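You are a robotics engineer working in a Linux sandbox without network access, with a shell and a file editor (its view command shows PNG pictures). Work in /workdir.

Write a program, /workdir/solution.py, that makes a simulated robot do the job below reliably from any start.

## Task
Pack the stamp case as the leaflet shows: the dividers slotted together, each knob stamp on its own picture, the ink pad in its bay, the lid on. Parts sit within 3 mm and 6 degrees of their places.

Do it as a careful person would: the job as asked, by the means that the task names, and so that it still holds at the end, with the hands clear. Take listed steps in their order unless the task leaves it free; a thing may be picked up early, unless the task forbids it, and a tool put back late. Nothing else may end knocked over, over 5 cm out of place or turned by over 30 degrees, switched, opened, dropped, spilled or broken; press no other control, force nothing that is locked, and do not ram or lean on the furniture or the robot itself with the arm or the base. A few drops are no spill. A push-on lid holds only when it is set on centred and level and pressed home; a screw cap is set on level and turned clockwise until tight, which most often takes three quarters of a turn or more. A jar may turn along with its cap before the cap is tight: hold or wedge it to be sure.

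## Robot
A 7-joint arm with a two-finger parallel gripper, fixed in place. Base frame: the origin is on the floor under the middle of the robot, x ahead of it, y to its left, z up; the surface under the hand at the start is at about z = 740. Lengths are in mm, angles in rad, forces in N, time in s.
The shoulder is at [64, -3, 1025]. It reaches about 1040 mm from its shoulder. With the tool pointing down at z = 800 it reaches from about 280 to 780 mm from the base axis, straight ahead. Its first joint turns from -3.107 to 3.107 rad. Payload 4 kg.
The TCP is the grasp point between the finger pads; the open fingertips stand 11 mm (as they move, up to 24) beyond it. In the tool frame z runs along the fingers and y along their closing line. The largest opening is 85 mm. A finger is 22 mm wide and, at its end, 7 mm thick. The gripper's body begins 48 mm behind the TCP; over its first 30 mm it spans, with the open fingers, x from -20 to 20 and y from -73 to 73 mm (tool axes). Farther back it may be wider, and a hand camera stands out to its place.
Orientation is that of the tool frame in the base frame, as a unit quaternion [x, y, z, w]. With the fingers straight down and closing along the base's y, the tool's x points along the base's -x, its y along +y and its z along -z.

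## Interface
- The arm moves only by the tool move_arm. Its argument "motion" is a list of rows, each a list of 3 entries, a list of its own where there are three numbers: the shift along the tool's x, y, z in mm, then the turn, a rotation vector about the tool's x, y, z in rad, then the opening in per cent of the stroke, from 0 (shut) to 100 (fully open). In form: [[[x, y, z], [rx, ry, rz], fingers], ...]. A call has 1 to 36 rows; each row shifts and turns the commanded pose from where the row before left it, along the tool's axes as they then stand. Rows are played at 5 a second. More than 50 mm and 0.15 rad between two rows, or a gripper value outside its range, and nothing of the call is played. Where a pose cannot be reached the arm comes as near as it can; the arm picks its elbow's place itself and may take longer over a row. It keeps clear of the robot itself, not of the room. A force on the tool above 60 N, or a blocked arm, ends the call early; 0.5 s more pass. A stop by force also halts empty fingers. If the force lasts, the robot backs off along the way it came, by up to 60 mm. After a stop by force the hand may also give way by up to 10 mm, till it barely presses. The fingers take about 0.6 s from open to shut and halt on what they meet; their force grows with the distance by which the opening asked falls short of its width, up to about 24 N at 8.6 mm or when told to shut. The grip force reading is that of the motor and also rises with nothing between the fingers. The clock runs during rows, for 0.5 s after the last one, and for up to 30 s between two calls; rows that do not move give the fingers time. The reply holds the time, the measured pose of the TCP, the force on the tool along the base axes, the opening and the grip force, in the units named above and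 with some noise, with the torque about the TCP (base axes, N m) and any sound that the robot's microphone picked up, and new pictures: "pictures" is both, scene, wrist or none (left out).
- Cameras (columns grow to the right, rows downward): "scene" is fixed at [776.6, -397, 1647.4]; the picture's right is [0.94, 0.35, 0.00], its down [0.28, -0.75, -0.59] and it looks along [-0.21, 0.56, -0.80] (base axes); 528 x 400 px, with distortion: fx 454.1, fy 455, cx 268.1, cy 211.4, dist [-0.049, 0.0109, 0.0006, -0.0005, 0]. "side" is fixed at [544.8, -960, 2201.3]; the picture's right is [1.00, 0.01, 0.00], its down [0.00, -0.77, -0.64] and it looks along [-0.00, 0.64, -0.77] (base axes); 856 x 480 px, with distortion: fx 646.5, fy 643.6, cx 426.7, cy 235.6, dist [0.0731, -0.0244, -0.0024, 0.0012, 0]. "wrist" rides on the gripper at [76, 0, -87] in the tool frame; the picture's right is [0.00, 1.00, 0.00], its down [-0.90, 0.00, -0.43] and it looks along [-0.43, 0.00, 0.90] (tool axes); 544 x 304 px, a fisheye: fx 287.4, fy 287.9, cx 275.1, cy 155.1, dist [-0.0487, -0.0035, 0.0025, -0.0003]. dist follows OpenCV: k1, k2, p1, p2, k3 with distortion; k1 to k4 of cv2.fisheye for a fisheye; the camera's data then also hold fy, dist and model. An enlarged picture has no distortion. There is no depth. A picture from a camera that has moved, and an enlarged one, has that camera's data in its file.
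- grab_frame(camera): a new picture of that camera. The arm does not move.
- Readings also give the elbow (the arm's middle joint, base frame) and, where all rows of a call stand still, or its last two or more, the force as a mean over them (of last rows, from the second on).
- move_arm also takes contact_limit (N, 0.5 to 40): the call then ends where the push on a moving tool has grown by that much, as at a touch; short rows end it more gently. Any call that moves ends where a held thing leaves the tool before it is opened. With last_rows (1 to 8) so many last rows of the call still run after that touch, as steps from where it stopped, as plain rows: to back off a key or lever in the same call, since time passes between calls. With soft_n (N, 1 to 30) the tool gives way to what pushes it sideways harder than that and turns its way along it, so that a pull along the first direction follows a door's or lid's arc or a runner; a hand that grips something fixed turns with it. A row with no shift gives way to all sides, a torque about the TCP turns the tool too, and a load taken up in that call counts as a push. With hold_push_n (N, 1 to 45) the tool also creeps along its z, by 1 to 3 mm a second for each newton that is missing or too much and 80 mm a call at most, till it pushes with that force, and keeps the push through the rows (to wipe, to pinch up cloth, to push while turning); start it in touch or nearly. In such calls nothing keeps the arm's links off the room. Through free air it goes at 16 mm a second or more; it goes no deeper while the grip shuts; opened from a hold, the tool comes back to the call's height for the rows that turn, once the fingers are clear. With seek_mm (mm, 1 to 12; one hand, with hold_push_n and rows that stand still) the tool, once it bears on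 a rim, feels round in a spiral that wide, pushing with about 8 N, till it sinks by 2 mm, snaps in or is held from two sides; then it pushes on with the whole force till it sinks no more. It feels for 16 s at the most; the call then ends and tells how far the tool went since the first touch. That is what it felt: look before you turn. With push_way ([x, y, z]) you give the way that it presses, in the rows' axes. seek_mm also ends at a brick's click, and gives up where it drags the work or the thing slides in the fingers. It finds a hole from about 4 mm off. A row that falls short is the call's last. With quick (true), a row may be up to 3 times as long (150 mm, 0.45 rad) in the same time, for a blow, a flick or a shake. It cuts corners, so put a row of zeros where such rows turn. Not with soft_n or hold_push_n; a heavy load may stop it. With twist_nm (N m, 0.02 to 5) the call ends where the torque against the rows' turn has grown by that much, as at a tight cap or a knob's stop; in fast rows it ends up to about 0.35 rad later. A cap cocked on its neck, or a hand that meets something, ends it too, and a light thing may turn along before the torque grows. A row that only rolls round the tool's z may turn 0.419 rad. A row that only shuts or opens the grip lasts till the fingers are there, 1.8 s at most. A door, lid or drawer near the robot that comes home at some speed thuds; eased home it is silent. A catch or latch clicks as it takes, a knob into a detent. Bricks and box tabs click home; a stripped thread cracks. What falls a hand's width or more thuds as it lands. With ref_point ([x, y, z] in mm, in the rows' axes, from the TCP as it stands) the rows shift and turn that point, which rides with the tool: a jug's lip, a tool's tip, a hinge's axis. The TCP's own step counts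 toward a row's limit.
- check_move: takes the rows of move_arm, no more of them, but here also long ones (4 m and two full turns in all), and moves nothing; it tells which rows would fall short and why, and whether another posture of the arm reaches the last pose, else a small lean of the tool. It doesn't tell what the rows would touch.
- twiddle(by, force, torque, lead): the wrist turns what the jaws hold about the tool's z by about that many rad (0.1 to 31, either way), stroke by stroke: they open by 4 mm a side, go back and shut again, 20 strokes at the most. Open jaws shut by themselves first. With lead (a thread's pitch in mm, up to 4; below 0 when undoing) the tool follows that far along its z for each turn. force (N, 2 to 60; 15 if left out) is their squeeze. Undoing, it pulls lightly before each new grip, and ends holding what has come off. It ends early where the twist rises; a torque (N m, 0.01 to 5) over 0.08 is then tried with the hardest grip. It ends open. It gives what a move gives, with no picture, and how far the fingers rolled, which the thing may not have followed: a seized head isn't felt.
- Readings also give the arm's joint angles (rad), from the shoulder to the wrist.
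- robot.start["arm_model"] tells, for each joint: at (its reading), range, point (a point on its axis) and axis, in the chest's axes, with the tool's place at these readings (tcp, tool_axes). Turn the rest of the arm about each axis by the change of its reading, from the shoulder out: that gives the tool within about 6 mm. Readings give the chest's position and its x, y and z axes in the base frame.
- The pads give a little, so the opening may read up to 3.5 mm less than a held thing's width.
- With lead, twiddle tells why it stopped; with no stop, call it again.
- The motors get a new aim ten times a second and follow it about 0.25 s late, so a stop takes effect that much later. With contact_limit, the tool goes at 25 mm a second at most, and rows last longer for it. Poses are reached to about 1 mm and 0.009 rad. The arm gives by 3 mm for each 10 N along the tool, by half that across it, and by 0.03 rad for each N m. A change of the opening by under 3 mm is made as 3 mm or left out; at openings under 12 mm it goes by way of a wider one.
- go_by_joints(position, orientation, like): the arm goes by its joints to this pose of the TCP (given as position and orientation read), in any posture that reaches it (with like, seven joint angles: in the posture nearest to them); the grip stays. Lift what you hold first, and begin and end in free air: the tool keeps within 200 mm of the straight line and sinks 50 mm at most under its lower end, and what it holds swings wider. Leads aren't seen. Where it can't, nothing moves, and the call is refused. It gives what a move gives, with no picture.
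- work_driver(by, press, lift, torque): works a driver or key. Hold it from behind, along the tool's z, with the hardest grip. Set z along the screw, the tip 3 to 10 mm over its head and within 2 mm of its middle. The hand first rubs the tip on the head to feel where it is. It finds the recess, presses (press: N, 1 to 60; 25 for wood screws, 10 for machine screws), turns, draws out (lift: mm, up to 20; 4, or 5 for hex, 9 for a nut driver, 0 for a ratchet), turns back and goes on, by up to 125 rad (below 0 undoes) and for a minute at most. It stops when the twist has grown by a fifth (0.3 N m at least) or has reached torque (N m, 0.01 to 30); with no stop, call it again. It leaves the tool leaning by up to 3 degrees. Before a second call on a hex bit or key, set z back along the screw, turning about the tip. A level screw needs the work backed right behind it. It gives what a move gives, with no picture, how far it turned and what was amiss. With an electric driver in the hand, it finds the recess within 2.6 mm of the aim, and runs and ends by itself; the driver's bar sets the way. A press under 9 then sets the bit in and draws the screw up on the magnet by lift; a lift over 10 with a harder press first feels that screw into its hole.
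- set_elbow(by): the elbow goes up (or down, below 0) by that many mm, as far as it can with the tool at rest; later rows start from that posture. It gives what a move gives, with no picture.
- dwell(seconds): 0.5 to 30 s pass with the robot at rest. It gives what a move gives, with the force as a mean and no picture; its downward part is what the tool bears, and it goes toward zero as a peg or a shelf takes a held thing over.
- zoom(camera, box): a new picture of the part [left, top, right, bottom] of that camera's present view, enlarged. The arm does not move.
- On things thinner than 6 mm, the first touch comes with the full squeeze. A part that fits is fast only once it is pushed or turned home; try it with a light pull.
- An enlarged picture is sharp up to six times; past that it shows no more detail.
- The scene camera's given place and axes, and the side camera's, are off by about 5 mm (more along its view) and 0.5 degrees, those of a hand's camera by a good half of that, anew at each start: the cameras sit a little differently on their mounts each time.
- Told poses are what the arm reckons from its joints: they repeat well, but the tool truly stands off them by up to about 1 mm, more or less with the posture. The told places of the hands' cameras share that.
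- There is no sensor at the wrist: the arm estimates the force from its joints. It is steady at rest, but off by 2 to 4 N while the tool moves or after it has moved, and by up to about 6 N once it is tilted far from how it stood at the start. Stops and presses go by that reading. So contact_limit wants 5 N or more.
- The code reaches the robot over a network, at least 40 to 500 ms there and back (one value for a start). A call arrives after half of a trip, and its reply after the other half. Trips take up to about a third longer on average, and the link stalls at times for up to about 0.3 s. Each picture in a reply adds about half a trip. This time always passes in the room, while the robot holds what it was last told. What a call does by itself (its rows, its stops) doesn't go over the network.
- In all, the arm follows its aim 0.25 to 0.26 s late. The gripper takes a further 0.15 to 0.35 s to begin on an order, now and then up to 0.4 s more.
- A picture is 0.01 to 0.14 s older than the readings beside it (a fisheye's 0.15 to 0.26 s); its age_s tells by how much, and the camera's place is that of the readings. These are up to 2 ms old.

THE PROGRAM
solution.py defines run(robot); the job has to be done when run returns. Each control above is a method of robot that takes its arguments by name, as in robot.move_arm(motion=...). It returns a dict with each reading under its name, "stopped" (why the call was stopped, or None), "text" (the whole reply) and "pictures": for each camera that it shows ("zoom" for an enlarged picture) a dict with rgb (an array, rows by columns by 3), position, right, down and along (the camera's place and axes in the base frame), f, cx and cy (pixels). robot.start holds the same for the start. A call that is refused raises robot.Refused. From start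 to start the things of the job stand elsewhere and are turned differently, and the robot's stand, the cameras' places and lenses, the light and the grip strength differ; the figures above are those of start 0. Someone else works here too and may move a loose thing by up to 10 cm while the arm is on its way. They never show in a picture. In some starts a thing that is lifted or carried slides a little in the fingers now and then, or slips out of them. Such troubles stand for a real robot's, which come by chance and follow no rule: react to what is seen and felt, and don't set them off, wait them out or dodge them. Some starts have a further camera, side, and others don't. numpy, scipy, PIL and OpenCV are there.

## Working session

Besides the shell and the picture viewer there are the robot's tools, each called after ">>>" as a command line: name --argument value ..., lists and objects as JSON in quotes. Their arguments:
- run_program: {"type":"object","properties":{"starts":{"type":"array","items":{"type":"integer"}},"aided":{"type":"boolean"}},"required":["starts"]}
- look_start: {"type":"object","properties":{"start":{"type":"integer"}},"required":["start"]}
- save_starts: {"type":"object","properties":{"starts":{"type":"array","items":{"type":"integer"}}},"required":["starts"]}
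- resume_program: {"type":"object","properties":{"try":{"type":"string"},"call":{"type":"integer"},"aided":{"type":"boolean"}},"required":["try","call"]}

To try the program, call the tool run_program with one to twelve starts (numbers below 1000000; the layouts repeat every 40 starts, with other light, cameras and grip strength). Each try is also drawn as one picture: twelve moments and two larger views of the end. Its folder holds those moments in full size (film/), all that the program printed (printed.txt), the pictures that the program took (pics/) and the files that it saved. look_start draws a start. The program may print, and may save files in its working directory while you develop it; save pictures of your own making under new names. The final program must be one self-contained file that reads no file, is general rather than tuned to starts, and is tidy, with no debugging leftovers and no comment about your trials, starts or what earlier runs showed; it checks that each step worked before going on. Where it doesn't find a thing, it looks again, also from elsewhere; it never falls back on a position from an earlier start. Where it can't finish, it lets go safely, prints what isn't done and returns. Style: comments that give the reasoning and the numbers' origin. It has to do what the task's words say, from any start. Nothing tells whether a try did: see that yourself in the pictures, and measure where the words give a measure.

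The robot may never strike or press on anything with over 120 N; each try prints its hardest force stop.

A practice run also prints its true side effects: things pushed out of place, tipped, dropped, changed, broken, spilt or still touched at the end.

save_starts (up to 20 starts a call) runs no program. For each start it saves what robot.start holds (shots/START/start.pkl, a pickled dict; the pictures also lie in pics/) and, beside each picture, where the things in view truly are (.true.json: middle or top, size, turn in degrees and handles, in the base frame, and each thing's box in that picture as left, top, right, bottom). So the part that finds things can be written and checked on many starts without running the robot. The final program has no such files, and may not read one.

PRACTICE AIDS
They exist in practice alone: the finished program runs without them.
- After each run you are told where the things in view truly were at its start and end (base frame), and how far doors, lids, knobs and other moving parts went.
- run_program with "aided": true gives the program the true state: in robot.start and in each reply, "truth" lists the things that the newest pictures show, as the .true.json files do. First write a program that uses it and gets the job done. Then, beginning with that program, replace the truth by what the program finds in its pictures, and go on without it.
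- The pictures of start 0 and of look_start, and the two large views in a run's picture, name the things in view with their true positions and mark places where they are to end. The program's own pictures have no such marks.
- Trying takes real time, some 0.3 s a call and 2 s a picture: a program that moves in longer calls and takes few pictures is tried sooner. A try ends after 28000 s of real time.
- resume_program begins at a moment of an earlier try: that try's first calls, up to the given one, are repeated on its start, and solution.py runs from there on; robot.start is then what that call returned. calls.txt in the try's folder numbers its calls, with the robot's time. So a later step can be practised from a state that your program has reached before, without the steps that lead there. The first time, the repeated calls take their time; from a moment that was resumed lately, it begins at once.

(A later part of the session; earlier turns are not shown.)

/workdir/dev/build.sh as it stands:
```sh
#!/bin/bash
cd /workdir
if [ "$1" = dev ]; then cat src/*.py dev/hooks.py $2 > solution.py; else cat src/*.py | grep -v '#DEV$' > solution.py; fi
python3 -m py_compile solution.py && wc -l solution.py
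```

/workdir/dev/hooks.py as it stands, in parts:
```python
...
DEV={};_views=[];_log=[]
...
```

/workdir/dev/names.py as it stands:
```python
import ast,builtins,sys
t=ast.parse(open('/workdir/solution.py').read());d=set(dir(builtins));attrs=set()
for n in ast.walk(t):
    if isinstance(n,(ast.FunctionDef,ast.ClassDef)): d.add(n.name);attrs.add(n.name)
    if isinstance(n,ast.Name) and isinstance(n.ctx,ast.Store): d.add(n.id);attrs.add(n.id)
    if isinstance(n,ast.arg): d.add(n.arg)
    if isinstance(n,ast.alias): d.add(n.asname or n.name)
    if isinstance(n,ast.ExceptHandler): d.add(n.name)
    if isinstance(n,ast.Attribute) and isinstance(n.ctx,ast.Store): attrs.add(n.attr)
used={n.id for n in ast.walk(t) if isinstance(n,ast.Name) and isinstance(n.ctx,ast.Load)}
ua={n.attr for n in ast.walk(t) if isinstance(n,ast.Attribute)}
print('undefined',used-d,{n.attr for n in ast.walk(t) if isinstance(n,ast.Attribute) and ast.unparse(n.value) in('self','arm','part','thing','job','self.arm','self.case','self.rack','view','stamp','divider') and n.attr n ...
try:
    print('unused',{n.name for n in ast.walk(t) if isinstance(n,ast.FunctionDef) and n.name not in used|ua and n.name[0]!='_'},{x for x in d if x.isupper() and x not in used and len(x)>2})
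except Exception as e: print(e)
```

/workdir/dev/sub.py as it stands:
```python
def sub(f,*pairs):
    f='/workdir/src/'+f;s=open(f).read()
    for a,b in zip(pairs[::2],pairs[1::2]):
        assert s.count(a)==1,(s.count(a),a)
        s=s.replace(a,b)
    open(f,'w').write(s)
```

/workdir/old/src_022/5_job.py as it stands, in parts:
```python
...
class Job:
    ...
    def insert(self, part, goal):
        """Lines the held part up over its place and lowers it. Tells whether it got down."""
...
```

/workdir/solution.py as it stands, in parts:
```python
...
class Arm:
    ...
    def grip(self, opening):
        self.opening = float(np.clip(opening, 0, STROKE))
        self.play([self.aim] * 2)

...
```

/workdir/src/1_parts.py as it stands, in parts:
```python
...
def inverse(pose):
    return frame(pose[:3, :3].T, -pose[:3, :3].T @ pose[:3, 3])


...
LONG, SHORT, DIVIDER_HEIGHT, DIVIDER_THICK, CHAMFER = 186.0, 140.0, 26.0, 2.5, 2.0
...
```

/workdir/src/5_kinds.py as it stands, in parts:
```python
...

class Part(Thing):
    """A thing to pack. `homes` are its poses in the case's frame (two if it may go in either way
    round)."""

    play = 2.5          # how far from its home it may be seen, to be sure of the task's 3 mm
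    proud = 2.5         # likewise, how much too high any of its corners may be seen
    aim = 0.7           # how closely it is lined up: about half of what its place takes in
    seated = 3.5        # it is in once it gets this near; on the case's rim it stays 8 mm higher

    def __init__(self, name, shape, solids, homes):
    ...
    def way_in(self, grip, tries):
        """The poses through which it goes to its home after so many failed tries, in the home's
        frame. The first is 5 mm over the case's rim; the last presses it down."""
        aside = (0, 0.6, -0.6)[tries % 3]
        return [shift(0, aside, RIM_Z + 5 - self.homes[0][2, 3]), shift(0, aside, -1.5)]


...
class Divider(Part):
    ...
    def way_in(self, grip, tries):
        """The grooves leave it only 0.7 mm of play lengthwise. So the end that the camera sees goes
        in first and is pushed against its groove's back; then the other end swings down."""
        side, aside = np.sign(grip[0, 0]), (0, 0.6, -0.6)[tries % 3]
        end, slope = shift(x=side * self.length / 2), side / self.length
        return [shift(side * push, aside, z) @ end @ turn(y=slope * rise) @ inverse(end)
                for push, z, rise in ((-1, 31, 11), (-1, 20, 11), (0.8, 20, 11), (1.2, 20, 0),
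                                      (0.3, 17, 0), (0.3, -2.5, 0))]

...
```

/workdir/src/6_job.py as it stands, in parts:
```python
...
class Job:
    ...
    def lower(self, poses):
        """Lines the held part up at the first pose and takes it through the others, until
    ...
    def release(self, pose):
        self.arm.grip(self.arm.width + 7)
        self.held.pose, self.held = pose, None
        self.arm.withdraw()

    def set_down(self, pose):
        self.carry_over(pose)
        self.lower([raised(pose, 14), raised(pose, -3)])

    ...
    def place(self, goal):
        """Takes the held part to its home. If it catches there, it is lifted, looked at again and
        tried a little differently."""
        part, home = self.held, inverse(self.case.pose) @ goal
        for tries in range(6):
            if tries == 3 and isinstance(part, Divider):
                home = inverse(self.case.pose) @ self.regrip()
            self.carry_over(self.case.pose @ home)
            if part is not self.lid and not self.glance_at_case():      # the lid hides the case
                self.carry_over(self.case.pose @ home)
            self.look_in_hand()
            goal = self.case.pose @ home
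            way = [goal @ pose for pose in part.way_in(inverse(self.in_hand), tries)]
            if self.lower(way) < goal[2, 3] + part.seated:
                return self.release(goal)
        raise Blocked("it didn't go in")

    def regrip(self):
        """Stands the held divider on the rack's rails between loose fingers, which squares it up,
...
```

View /workdir/v/a.jpg

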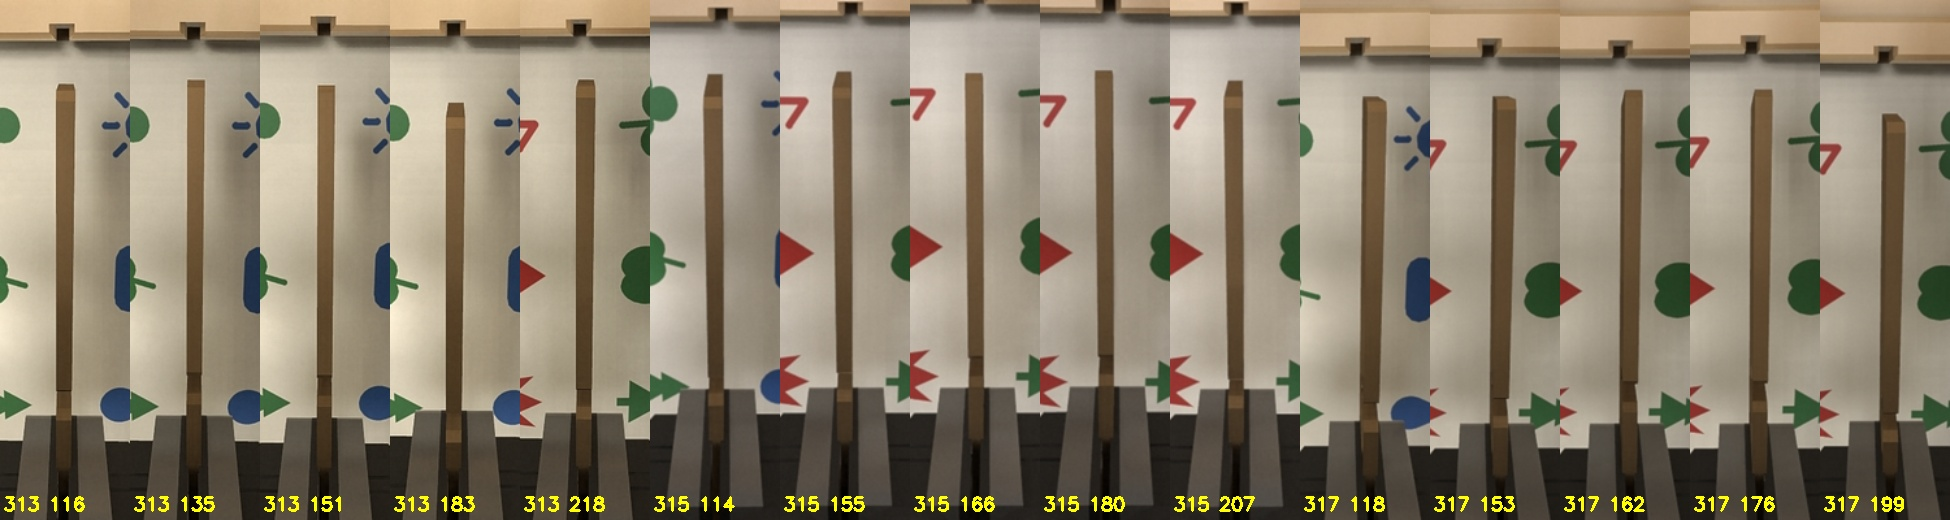

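```bash
cd /workdir && for s in 313 315 317; do echo == $s; awk '{d=$2-p; p=$2; if ($1>100 && $1<200) printf "%s:%s%.1f ", $1, substr($4,1,1), d}' runs/042_start$s/calls.txt; echo; done | cut -c1-1100; sed -n '/v6[1-8] /p' runs/040_start122/log.txt | grep -v "ends\|refit case" | cut -c1-170
```

```text
== 313
101:m0.8 102:m0.9 103:m0.8 104:m0.8 105:m0.8 106:m1.0 107:m0.8 108:m1.0 109:m4.4 110:m2.1 111:m1.4 112:z0.1 113:z0.3 114:m1.1 115:m2.2 116:m0.9 117:m0.8 118:m0.8 119:m1.0 120:m0.8 121:m0.8 122:m0.8 123:m4.3 124:m2.2 125:m1.4 126:z0.2 127:z0.3 128:m1.1 129:m2.2 130:m0.8 131:m0.8 132:m0.9 133:m0.8 134:m0.8 135:m0.8 136:m1.1 137:m0.8 138:m0.9 139:m0.8 140:m0.8 141:m4.3 142:m2.1 143:m5.0 144:m0.9 145:m2.8 146:m0.9 147:m0.8 148:m0.9 149:m2.0 150:m2.0 151:m0.9 152:m1.2 153:m2.0 154:m4.9 155:z0.1 156:z0.3 157:m1.0 158:m2.2 159:m0.8 160:m0.9 161:m4.2 162:m2.0 163:m1.6 164:m7.9 165:m1.1 166:z0.1 167:m2.5 168:z0.1 169:z0.3 170:m3.9 171:m1.2 172:z0.2 173:m2.4 174:z0.2 175:m3.1 176:z0.1 177:m2.3 178:z0.1 179:m8.2 180:m0.8 181:z0.1 182:m1.4 183:m1.6 184:m1.6 185:m2.1 186:m4.9 187:z0.1 188:z0.3 189:m1.1 190:m2.2 191:m0.9 192:m0.9 193:m0.9 194:m0.8 195:m4.2 196:m1.5 197:m1.7 198:m7.9 199:m1.0 
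== 315
101:m0.8 102:m0.8 103:m0.8 104:m0.9 105:m4.2 106:m1.5 107:m1.6 108:m7.9 109:m0.8 110:z0.1 111:m2.4 112:z0.1 113:z0.3 114:m3.9 115:z0.1 116:m2.4 117:z0.2 118:m3.1 119:z0.1 120:m2.3 121:z0.1 122:m8.2 123:m0.8 124:z0.1 125:m1.4 126:m1.6 127:m1.4 128:m2.1 129:m4.9 130:z0.1 131:z0.3 132:m0.9 133:m2.3 134:m0.8 135:m0.8 136:m4.3 137:m2.0 138:m1.4 139:m1.2 140:z0.1 141:z0.4 142:m1.1 143:m2.2 144:m0.8 145:m0.8 146:m1.0 147:m0.8 148:m0.8 149:m0.8 150:m4.2 151:m2.0 152:m1.5 153:z0.1 154:z0.3 155:m0.9 156:m2.2 157:m0.8 158:m0.9 159:m0.8 160:m4.3 161:m2.0 162:m5.0 163:m1.3 164:m0.8 165:m2.8 166:m0.8 167:m0.8 168:m0.8 169:m0.8 170:m0.9 171:m2.0 172:m1.6 173:m0.8 174:m1.4 175:m2.0 176:m4.7 177:z0.1 178:z0.3 179:m1.1 180:m2.2 181:m0.9 182:m0.8 183:m0.8 184:m4.2 185:m1.9 186:m1.6 187:m7.9 188:m0.8 189:z0.2 190:m2.2 191:z0.2 192:z0.3 193:m3.8 194:z0.1 195:m2.5 196:z0.1 197:m3.0 198:z0.1 199:m2.3 
== 317
101:m4.4 102:m1.6 103:m1.7 104:m8.0 105:m1.1 106:z0.2 107:m2.3 108:z0.1 109:z0.5 110:m3.7 111:z0.2 112:m2.6 113:z0.3 114:m3.1 115:z0.2 116:m2.4 117:z0.2 118:m8.2 119:m0.9 120:z0.2 121:m1.5 122:m1.7 123:m1.5 124:m2.1 125:m4.8 126:z0.1 127:z0.5 128:m1.1 129:m2.4 130:m1.0 131:m4.5 132:m2.2 133:m1.5 134:z0.2 135:z0.5 136:m1.1 137:m2.3 138:m0.9 139:m1.0 140:m0.8 141:m0.9 142:m0.9 143:m4.4 144:m2.1 145:m1.5 146:m1.3 147:z0.2 148:z0.5 149:m1.2 150:m2.3 151:m0.9 152:m0.9 153:m0.9 154:m0.9 155:m4.6 156:m2.1 157:m5.0 158:m1.3 159:m0.9 160:m2.9 161:m0.9 162:m2.1 163:m1.9 164:m0.9 165:m1.5 166:m2.1 167:m4.7 168:z0.2 169:z0.5 170:m1.2 171:m2.5 172:m4.4 173:m1.5 174:m1.8 175:m8.0 176:m1.1 177:z0.2 178:m2.4 179:z0.2 180:z0.4 181:m3.8 182:z0.2 183:m2.7 184:z0.2 185:m2.9 186:z0.2 187:m2.4 188:z0.2 189:m8.3 190:m0.9 191:s1.8 192:z0.2 193:m1.4 194:m1.7 195:m1.8 196:m2.1 197:m5.5 198:z0.2 199:z0.5 
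c167 v62       refit 0.91 [477.5 387.7 823.3 | yaw -135.8 tilt 0.3] [-0.8 0.4 0.0 | 0 0 -4] free 0.97 [0.0 0.1 1.1 | 2 -30 1]
c167 v62    in hand short divider 2.6 [-0.8 0.5 1.1 | 2 -30 -3]
c171 v62       settle 2 0.22
c172 v62    STOP stopped in row 18: the force on the tool changed by as much as was ask [480.6 393.8 794.2 | yaw 44.4 tilt 177.9] [-0.5 -0.6  0.7] 2.6
c172 v62    down [-1.1 0.1 16.7 | 4 6 0] [-0.5 -0.6  0.7]
c176 v64       refit 0.91 [473.5 387.3 823.4 | yaw -135.7 tilt 0.2] [0.4 -0.0 0.0 | 0 0 -0] free 0.97 [-0.0 0.1 1.5 | 1 -3 2]
c176 v64    in hand short divider 2.6 [0.4 -0.0 0.0 | 0 0 -0]
c182 v64       settle 4 0.52
c183 v64    STOP stopped in row 17: the force on the tool changed by as much as was ask [480.4 393.6 794.3 | yaw 44.2 tilt 178.0] [-0.8 -0.7  2. ] 2.6
c183 v64    down [-0.2 -0.2 16.7 | 8 5 -2] [-0.8 -0.7  2. ]
c187 v66       refit 0.89 [474.8 387.4 823.0 | yaw -136.0 tilt 0.1] [-0.2 -0.2 0.0 | 0 -0 1] free 0.98 [-0.0 0.1 1.5 | 1 -2 2]
c187 v66    in hand short divider 2.6 [-0.2 -0.2 0.0 | 0 -0 1]
c194 v66       settle 5 0.35
c195 v66    STOP stopped in row 17: the force on the tool changed by as much as was ask [480.0 393.7 794.3 | yaw 44.3 tilt 178.6] [0.4 0.2 1.7] 2.6
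c195 v66    down [0.0 -0.1 17.0 | -3 -6 0] [0.4 0.2 1.7]
c195 v66    grip [-0.0 -0.0 29.0 | yaw 180.0 tilt 180.0] 2.5 16.5 [(0, 2.2), (0, 0.0)] 232
c205 v66       settle 6 0.51
c206 v66    down [0.7 1.3 3.6 | 3 -10 3] [-1.9 -0.3  6.2]
c209 v66    gripped 2.6 [0.4 -1.4 -0.5 | -3 -1 5]
c213 v68       refit 1.0 [474.1 386.3 823.5 | yaw -135.9 tilt 0.2] [0.6 -0.1 0.0 | 0 -0 -4] free 1.0 [0.1 0.0 0.3 | 1 -4 0]
c213 v68    in hand short divider 2.6 [0.6 -0.1 0.0 | 0 -0 -4]
c225 v68       settle 10 0.52
c226 v68    down [-0.6 0.1 2.0 | -4 1 -1] [-1.3 -1.5  6.9]
```

```bash
cd /workdir && python - <<'E'
import sys; sys.path.insert(0,'dev')
from sub import sub
sub('6_job.py',
"""            if tries == 3 and isinstance(part, Divider):
                home = inverse(self.case.pose) @ self.regrip()
            self.carry_over""",
"""            self.carry_over""",
"""            if self.lower(way) < goal[2, 3] + part.seated:
                return self.release(goal)
""",
"""            height = self.lower(way) - goal[2, 3]
            if height < part.seated:
                return self.release(goal)
            # A divider that stops halfway down has got in with one end only, and so has turned in
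            # the fingers. The camera sees it edge on, and can miss that as well as a slide.
            if isinstance(part, Divider) and (height < 0.75 * DIVIDER_HEIGHT or tries % 2):
                home = inverse(self.case.pose) @ self.regrip()
""")
E
dev/build.sh dev
```

```text
2273 solution.py
```

>>> run_program --starts '[313,315,317]'

```text
start 313: the program ran to its end; ended at 1178 s after 708 calls; force stops 0; side effects: none; picture: runs/043_start313/film.png
truly, at the start (base frame, mm): stamp case middle [614.0, 268.0, 762.0], turned -44.0 degrees; long divider middle [739.0, -19.0, 764.0], turned -44.0 degrees; long divider middle [762.0, 5.0, 764.0], turned -44.0 degrees; short divider middle [669.0, -90.0, 764.0], turned -44.0 degrees; short divider middle [692.0, -66.0, 764.0], turned -44.0 degrees; short divider middle [715.0, -43.0, 764.0], turned -44.0 degrees; sun knob stamp middle [206.0, 347.0, 772.0], turned -104.0 degrees; cloud knob stamp middle [393.0, 280.0, 772.0], turned 149.0 degrees; raindrop knob stamp middle [256.0, 440.0, 772.0], turned 25.0 degrees; lightning knob stamp middle [355.0, 340.0, 772.0], turned 79.0 degrees; clover knob stamp middle [490.0, 433.0, 772.0], turned -103.0 degrees; apple knob stamp middle [438.0, 563.0, 772.0], turned -26.0 degrees; spruce knob stamp middle [534.0, 493.0, 772.0], turned 33.0 degrees; blossom knob stamp middle [381.0, 533.0, 772.0], turned 33.0 degrees; note knob stamp middle [324.0, 584.0, 772.0], turned 132.0 degrees; diamond knob stamp middle [323.0, 480.0, 772.0], turned 87.0 degrees
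truly, at the end (base frame, mm): stamp case middle [613.0, 276.0, 762.0], turned -46.0 degrees; long divider middle [578.0, 279.0, 765.0], turned -46.0 degrees; long divider middle [611.0, 311.0, 765.0], turned -46.0 degrees; short divider middle [627.0, 262.0, 765.0], turned -136.0 degrees; short divider middle [595.0, 295.0, 765.0], turned -136.0 degrees; short divider middle [563.0, 328.0, 765.0], turned -136.0 degrees; sun knob stamp middle [581.0, 377.0, 777.0], turned 135.0 degrees; cloud knob stamp middle [612.0, 344.0, 777.0], turned -46.0 degrees; raindrop knob stamp middle [644.0, 311.0, 777.0], turned -46.0 degrees; lightning knob stamp middle [676.0, 278.0, 777.0], turned -45.0 degrees; clover knob stamp middle [547.0, 344.0, 777.0], turned -45.0 degrees; apple knob stamp middle [577.0, 311.0, 777.0], turned -45.0 degrees; spruce knob stamp middle [612.0, 279.0, 777.0], turned -46.0 degrees; blossom knob stamp middle [643.0, 245.0, 777.0], turned 98.0 degrees; note knob stamp middle [514.0, 312.0, 777.0], turned -45.0 degrees; diamond knob stamp middle [546.0, 279.0, 777.0], turned 134.0 degrees
The case is packed.

start 315: the program ran to its end; ended at 1044 s after 595 calls; force stops 0; side effects: none; picture: runs/043_start315/film.png
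truly, at the start (base frame, mm): stamp case middle [575.0, 306.0, 762.0], turned -44.0 degrees; long divider middle [703.0, 20.0, 764.0], turned -44.0 degrees; long divider middle [726.0, 44.0, 764.0], turned -44.0 degrees; short divider middle [634.0, -51.0, 764.0], turned -44.0 degrees; short divider middle [657.0, -27.0, 764.0], turned -44.0 degrees; short divider middle [680.0, -3.0, 764.0], turned -44.0 degrees; sun knob stamp middle [179.0, 472.0, 772.0], turned 24.0 degrees; cloud knob stamp middle [362.0, 432.0, 772.0], turned -120.0 degrees; raindrop knob stamp middle [373.0, 600.0, 772.0], turned 145.0 degrees; lightning knob stamp middle [286.0, 388.0, 772.0], turned 32.0 degrees; clover knob stamp middle [412.0, 380.0, 772.0], turned -43.0 degrees; apple knob stamp middle [506.0, 491.0, 772.0], turned 126.0 degrees; spruce knob stamp middle [225.0, 422.0, 772.0], turned 136.0 degrees; blossom knob stamp middle [419.0, 536.0, 772.0], turned -20.0 degrees; note knob stamp middle [315.0, 633.0, 772.0], turned 167.0 degrees; diamond knob stamp middle [294.0, 486.0, 772.0], turned -38.0 degrees
truly, at the end (base frame, mm): stamp case middle [576.0, 308.0, 762.0], turned -44.0 degrees; long divider middle [541.0, 310.0, 765.0], turned -44.0 degrees; long divider middle [573.0, 343.0, 765.0], turned -44.0 degrees; short divider middle [590.0, 295.0, 765.0], turned -134.0 degrees; short divider middle [557.0, 327.0, 765.0], turned -134.0 degrees; short divider middle [524.0, 359.0, 765.0], turned -134.0 degrees; sun knob stamp middle [540.0, 408.0, 777.0], turned -44.0 degrees; cloud knob stamp middle [572.0, 376.0, 777.0], turned -44.0 degrees; raindrop knob stamp middle [606.0, 343.0, 777.0], turned -43.0 degrees; lightning knob stamp middle [638.0, 311.0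, 777.0], turned -44.0 degrees; clover knob stamp middle [508.0, 375.0, 777.0], turned -45.0 degrees; apple knob stamp middle [540.0, 343.0, 777.0], turned -44.0 degrees; spruce knob stamp middle [573.0, 311.0, 777.0], turned -44.0 degrees; blossom knob stamp middle [607.0, 279.0, 777.0], turned 99.0 degrees; note knob stamp middle [476.0, 342.0, 777.0], turned -43.0 degrees; diamond knob stamp middle [509.0, 309.0, 777.0], turned -44.0 degrees
Trouble with the short divider: it slipped out of the fingers.
The case is packed.

start 317: the program ran to its end; ended at 1286 s after 699 calls; force stops 0; side effects: none; picture: runs/043_start317/film.png
truly, at the start (base frame, mm): stamp case middle [630.0, 380.0, 762.0], turned -45.0 degrees; long divider middle [750.0, 91.0, 764.0], turned -45.0 degrees; long divider middle [774.0, 114.0, 764.0], turned -45.0 degrees; short divider middle [679.0, 21.0, 764.0], turned -45.0 degrees; short divider middle [703.0, 44.0, 764.0], turned -45.0 degrees; short divider middle [726.0, 68.0, 764.0], turned -45.0 degrees; sun knob stamp middle [210.0, 501.0, 772.0], turned 56.0 degrees; cloud knob stamp middle [446.0, 384.0, 772.0], turned -109.0 degrees; raindrop knob stamp middle [549.0, 592.0, 772.0], turned -43.0 degrees; lightning knob stamp middle [272.0, 546.0, 772.0], turned 67.0 degrees; clover knob stamp middle [410.0, 519.0, 772.0], turned 61.0 degrees; apple knob stamp middle [449.0, 666.0, 772.0], turned 14.0 degrees; spruce knob stamp middle [369.0, 414.0, 772.0], turned -83.0 degrees; blossom knob stamp middle [407.0, 620.0, 772.0], turned -51.0 degrees; note knob stamp middle [323.0, 672.0, 772.0], turned 141.0 degrees; diamond knob stamp middle [463.0, 572.0, 772.0], turned -20.0 degrees
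truly, at the end (base frame, mm): stamp case middle [632.0, 382.0, 762.0], turned -46.0 degrees; long divider middle [597.0, 385.0, 765.0], turned -46.0 degrees; long divider middle [630.0, 417.0, 765.0], turned -46.0 degrees; short divider middle [645.0, 368.0, 765.0], turned -136.0 degrees; short divider middle [613.0, 401.0, 765.0], turned -136.0 degrees; short divider middle [581.0, 434.0, 765.0], turned -136.0 degrees; sun knob stamp middle [598.0, 483.0, 777.0], turned 133.0 degrees; cloud knob stamp middle [630.0, 451.0, 777.0], turned -47.0 degrees; raindrop knob stamp middle [662.0, 418.0, 777.0], turned -46.0 degrees; lightning knob stamp middle [694.0, 384.0, 777.0], turned -45.0 degrees; clover knob stamp middle [565.0, 451.0, 777.0], turned -46.0 degrees; apple knob stamp middle [597.0, 417.0, 777.0], turned -47.0 degrees; spruce knob stamp middle [629.0, 384.0, 777.0], turned -46.0 degrees; blossom knob stamp middle [663.0, 352.0, 777.0], turned 99.0 degrees; note knob stamp middle [532.0, 419.0, 777.0], turned -45.0 degrees; diamond knob stamp middle [565.0, 385.0, 777.0], turned -45.0 degrees
Trouble with the long divider: it slipped out of the fingers.
Trouble with the short divider: it slipped out of the fingers.
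The case is packed.
```

```bash
cd /workdir; for s in 313 317; do echo == $s; grep -E "cal |divider|down|STOP|OFF lid" runs/043_start$s/log.txt | awk '/OFF lid/{print} n<5{print} /OFF .* divider/{n++}' | sed -E 's/stopped in row ([0-9]+): the (force|held)[^[]*/r\1 \2 /; s/ +/ /g' | cut -c1-95; done; grep "OFF lid" runs/043_start315/log.txt
```

```text
== 313
c47 v21 cal [1.3 -1.3 3.6 | -1 3 -1] [614.4 268.5 748.1 | yaw -44.8 tilt 0.2] 0.36 96
c78 v35 long divider
c99 v42 in hand long divider 2.4 [-0.1 -0.9 0.0 | 0 -0 -6]
c103 v42 down [-0.4 -0.1 2.9 | 1 1 -0] [-3.6 -1.6 3.9]
c111 v45 OFF long divider [-1.4 0.2 0.3 | 1 2 2]
c111 v45 long divider
c130 v52 in hand long divider 2.4 [-0.3 -0.7 -0.4 | 0 -1 -7]
c139 v52 STOP r18 force [565.0 286.5 791.3 | yaw 135.4 tilt 179.3] [-1.9 -2.4 0.5] 2.4
c139 v52 down [3.4 0.8 11.5 | 5 -13 -4] [-1.9 -2.4 0.5]
c146 v52 down [0.2 0.4 6.3 | 5 6 1] [-1.8 -1.3 6.4]
c153 v54 in hand long divider 2.4 [2.2 -0.8 -0.0 | 0 0 -7]
c159 v54 STOP r18 force [562.7 289.5 791.4 | yaw 135.5 tilt 179.2] [ 0.4 -2.5 0.6] 2.4
c159 v54 down [2.1 0.7 11.4 | 5 -12 -3] [ 0.4 -2.5 0.6]
c178 v54 down [0.7 0.5 6.2 | 2 2 1] [-2.3 -0.4 7.8]
c192 v58 in hand long divider 2.4 [2.3 -0.6 -0.1 | 0 0 -7]
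c198 v58 down [-0.3 -0.2 1.8 | 1 0 -2] [-0.8 -1.8 1.9]
c206 v61 OFF long divider [-0.5 0.3 -0.2 | 0 1 1]
c206 v61 short divider
c224 v68 in hand short divider 2.4 [0.0 -0.3 0.0 | 0 -0 -6]
c228 v68 down [-0.9 -0.1 2.4 | -0 1 -5] [-2.3 -2.4 2.7]
c235 v71 OFF short divider [1.3 0.3 -0.5 | 1 2 2]
c235 v71 short divider
c254 v78 in hand short divider 2.4 [-0.1 -0.4 -0.0 | 0 -0 -6]
c258 v78 down [-0.7 0.2 2.5 | 2 1 0] [-2.7 -0.7 2.8]
c265 v81 OFF short divider [1.0 0.3 -0.1 | 1 2 1]
c265 v81 short divider
c285 v88 in hand short divider 2.4 [0.2 -0.5 0.0 | 0 0 -8]
c289 v88 STOP r15 force [626.8 259.6 804.8 | yaw 45.3 tilt 179.9] [-0.6 -0.3 0.6] 2.4
c289 v88 down [-0.6 0.3 24.4 | -1 2 1] [-0.6 -0.3 0.6]
c293 v90 in hand short divider 2.4 [0.5 -0.2 -0.0 | 0 -0 1]
c305 v90 STOP r13 force [628.5 259.0 807.1 | yaw 45.0 tilt 179.5] [ 0.2 -0.6 0.1] 2.4
c305 v90 down [-0.7 0.8 27.0 | -3 -4 -2] [ 0.2 -0.6 0.1]
c313 v90 down [0.8 0.2 2.3 | 5 3 -2] [-2.3 -1.4 3.7]
c320 v92 in hand short divider 2.4 [0.5 -0.6 0.0 | 0 -0 -6]
c325 v92 down [-0.6 0.3 2.6 | -1 -2 1] [-2.5 -1.3 0.9]
c333 v95 OFF short divider [0.7 -0.0 0.1 | 1 2 1]
c708 v215 OFF lid [0.4 -0.4 0.9 | 9 2 -1]
== 317
c46 v21 cal [-2.1 0.5 7.2 | 1 -2 4] [630.0 379.4 747.1 | yaw -45.7 tilt 0.1] 0.15 96
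c75 v35 long divider
c93 v42 in hand long divider 2.4 [-0.0 -0.2 0.3 | 0 0 -4]
c102 v42 down [0.3 0.3 2.2 | 2 1 0] [-1. 1.3 3. ]
c110 v45 OFF long divider [-0.5 0.2 0.3 | 1 -1 0]
c110 v45 long divider
c126 v50 STOP r7 held [734.3 106.5 851.2 | yaw 134.4 tilt 179.6] [-0.4 -0.2 0.1] 0.0
c126 v50 FAIL long divider it slipped out of the fingers
c133 v52 SEARCH long divider
c162 v60 down [0.0 5.1 -0.4 | -3 -4 7] [-3.3 -0.8 5. ]
c197 v67 down [0.5 0.3 5.6 | 2 -2 -2] [-2.7 -1.1 8. ]
c204 v69 in hand long divider 2.4 [0.0 -0.3 0.3 | 0 -0 -5]
c212 v69 down [-0.1 0.2 2.0 | 0 3 -1] [-0.8 -0.9 3.4]
c219 v72 OFF long divider [-0.2 0.3 0.0 | 1 -0 0]
c219 v72 short divider
c239 v79 in hand short divider 2.4 [-0.6 0.1 0.0 | 0 -0 -4]
c248 v79 down [-0.6 -0.3 2.2 | 0 1 -1] [-1.2 -0.8 1.5]
c255 v82 OFF short divider [1.7 -0.0 -0.0 | -0 1 4]
c255 v82 short divider
c271 v87 STOP r7 held [703.1 44.5 850.0 | yaw 133.9 tilt 179.8] [-0.8 0. 1.2] 0.0
c271 v87 FAIL short divider it slipped out of the fingers
c288 v92 in hand short divider 2.4 [-0.5 0.3 0.0 | -0 -0 -4]
c294 v92 down [-0.7 -0.2 2.4 | -1 -1 -1] [-0.1 -0.6 1.9]
c301 v95 OFF short divider [1.3 -0.1 -0.1 | -1 0 4]
c301 v95 short divider
c320 v102 in hand short divider 2.4 [-0.2 0.2 0.0 | 0 -0 -3]
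c332 v102 down [-1.0 0.0 1.5 | 4 3 5] [-0.2 0.4 2.6]
c340 v105 OFF short divider [1.3 -0.1 -0.3 | -1 0 2]
c699 v224 OFF lid [-0.7 0.0 -0.9 | -3 -3 0]
c595 v208    OFF lid [-0.0 0.9 1.1 | 3 -5 -1]
```

```bash
cd /workdir && python - <<'E'
import sys; sys.path.insert(0,'dev')
from sub import sub
sub('5_kinds.py',
"""class Part(Thing):
""",
"""# How far aside a part is aimed at each try, to cover the arm's own error of about 1 mm.
ASIDE = (0, 0.6, -0.6, 0, 1.2, -1.2)


class Part(Thing):
""",
"        aside = (0, 0.6, -0.6)[tries % 3]\n","        aside = ASIDE[tries]\n",
"np.sign(grip[0, 0]), (0, 0.6, -0.6)[tries % 3]","np.sign(grip[0, 0]), ASIDE[tries]")
sub('6_job.py',"for tries in range(6):","for tries in range(len(ASIDE)):")
E
dev/build.sh && python -m py_compile solution.py && python dev/names.py 2>&1 | head -1; awk 'length>100' solution.py | wc -l; grep -c "DEV" solution.py; diff runs/042_start313/solution.py solution.py | grep '^[<>]'; rm -rf old/src_044; cp -r src old/src_044
```

```text
2215 solution.py
undefined set() set()
0
0
> # How far aside a part is aimed at each try, to cover the arm's own error of about 1 mm.
> ASIDE = (0, 0.6, -0.6, 0, 1.2, -1.2)
> 
> 
>     proud = 2.5         # likewise, how much too high any of its corners may be seen
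<         return norm(off[:2]) < self.play and abs(off[5]) < 0.07 and proud < Part.play
>         return norm(off[:2]) < self.play and abs(off[5]) < 0.07 and proud < self.proud
<         aside = (0, 0.6, -0.6)[tries % 3]
>         aside = ASIDE[tries]
<         side, aside = np.sign(grip[0, 0]), (0, 0.6, -0.6)[tries % 3]
>         side, aside = np.sign(grip[0, 0]), ASIDE[tries]
>     # On the lip a corner is 8.5 mm too high. With no case in the picture to compare it with, the
>     # arm's error can make a seated lid seem 3 mm too high.
>     proud = 5.0
<         for tries in range(6):
<             if tries == 3 and isinstance(part, Divider):
<                 home = inverse(self.case.pose) @ self.regrip()
>         for tries in range(len(ASIDE)):
<             if self.lower(way) < goal[2, 3] + part.seated:
>             height = self.lower(way) - goal[2, 3]
>             if height < part.seated:
>             # A divider that stops halfway down has got in with one end only, and so has turned in
>             # the fingers. The camera sees it edge on, and can miss that as well as a slide.
>             if isinstance(part, Divider) and (height < 0.75 * DIVIDER_HEIGHT or tries % 2):
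>                 home = inverse(self.case.pose) @ self.regrip()
```

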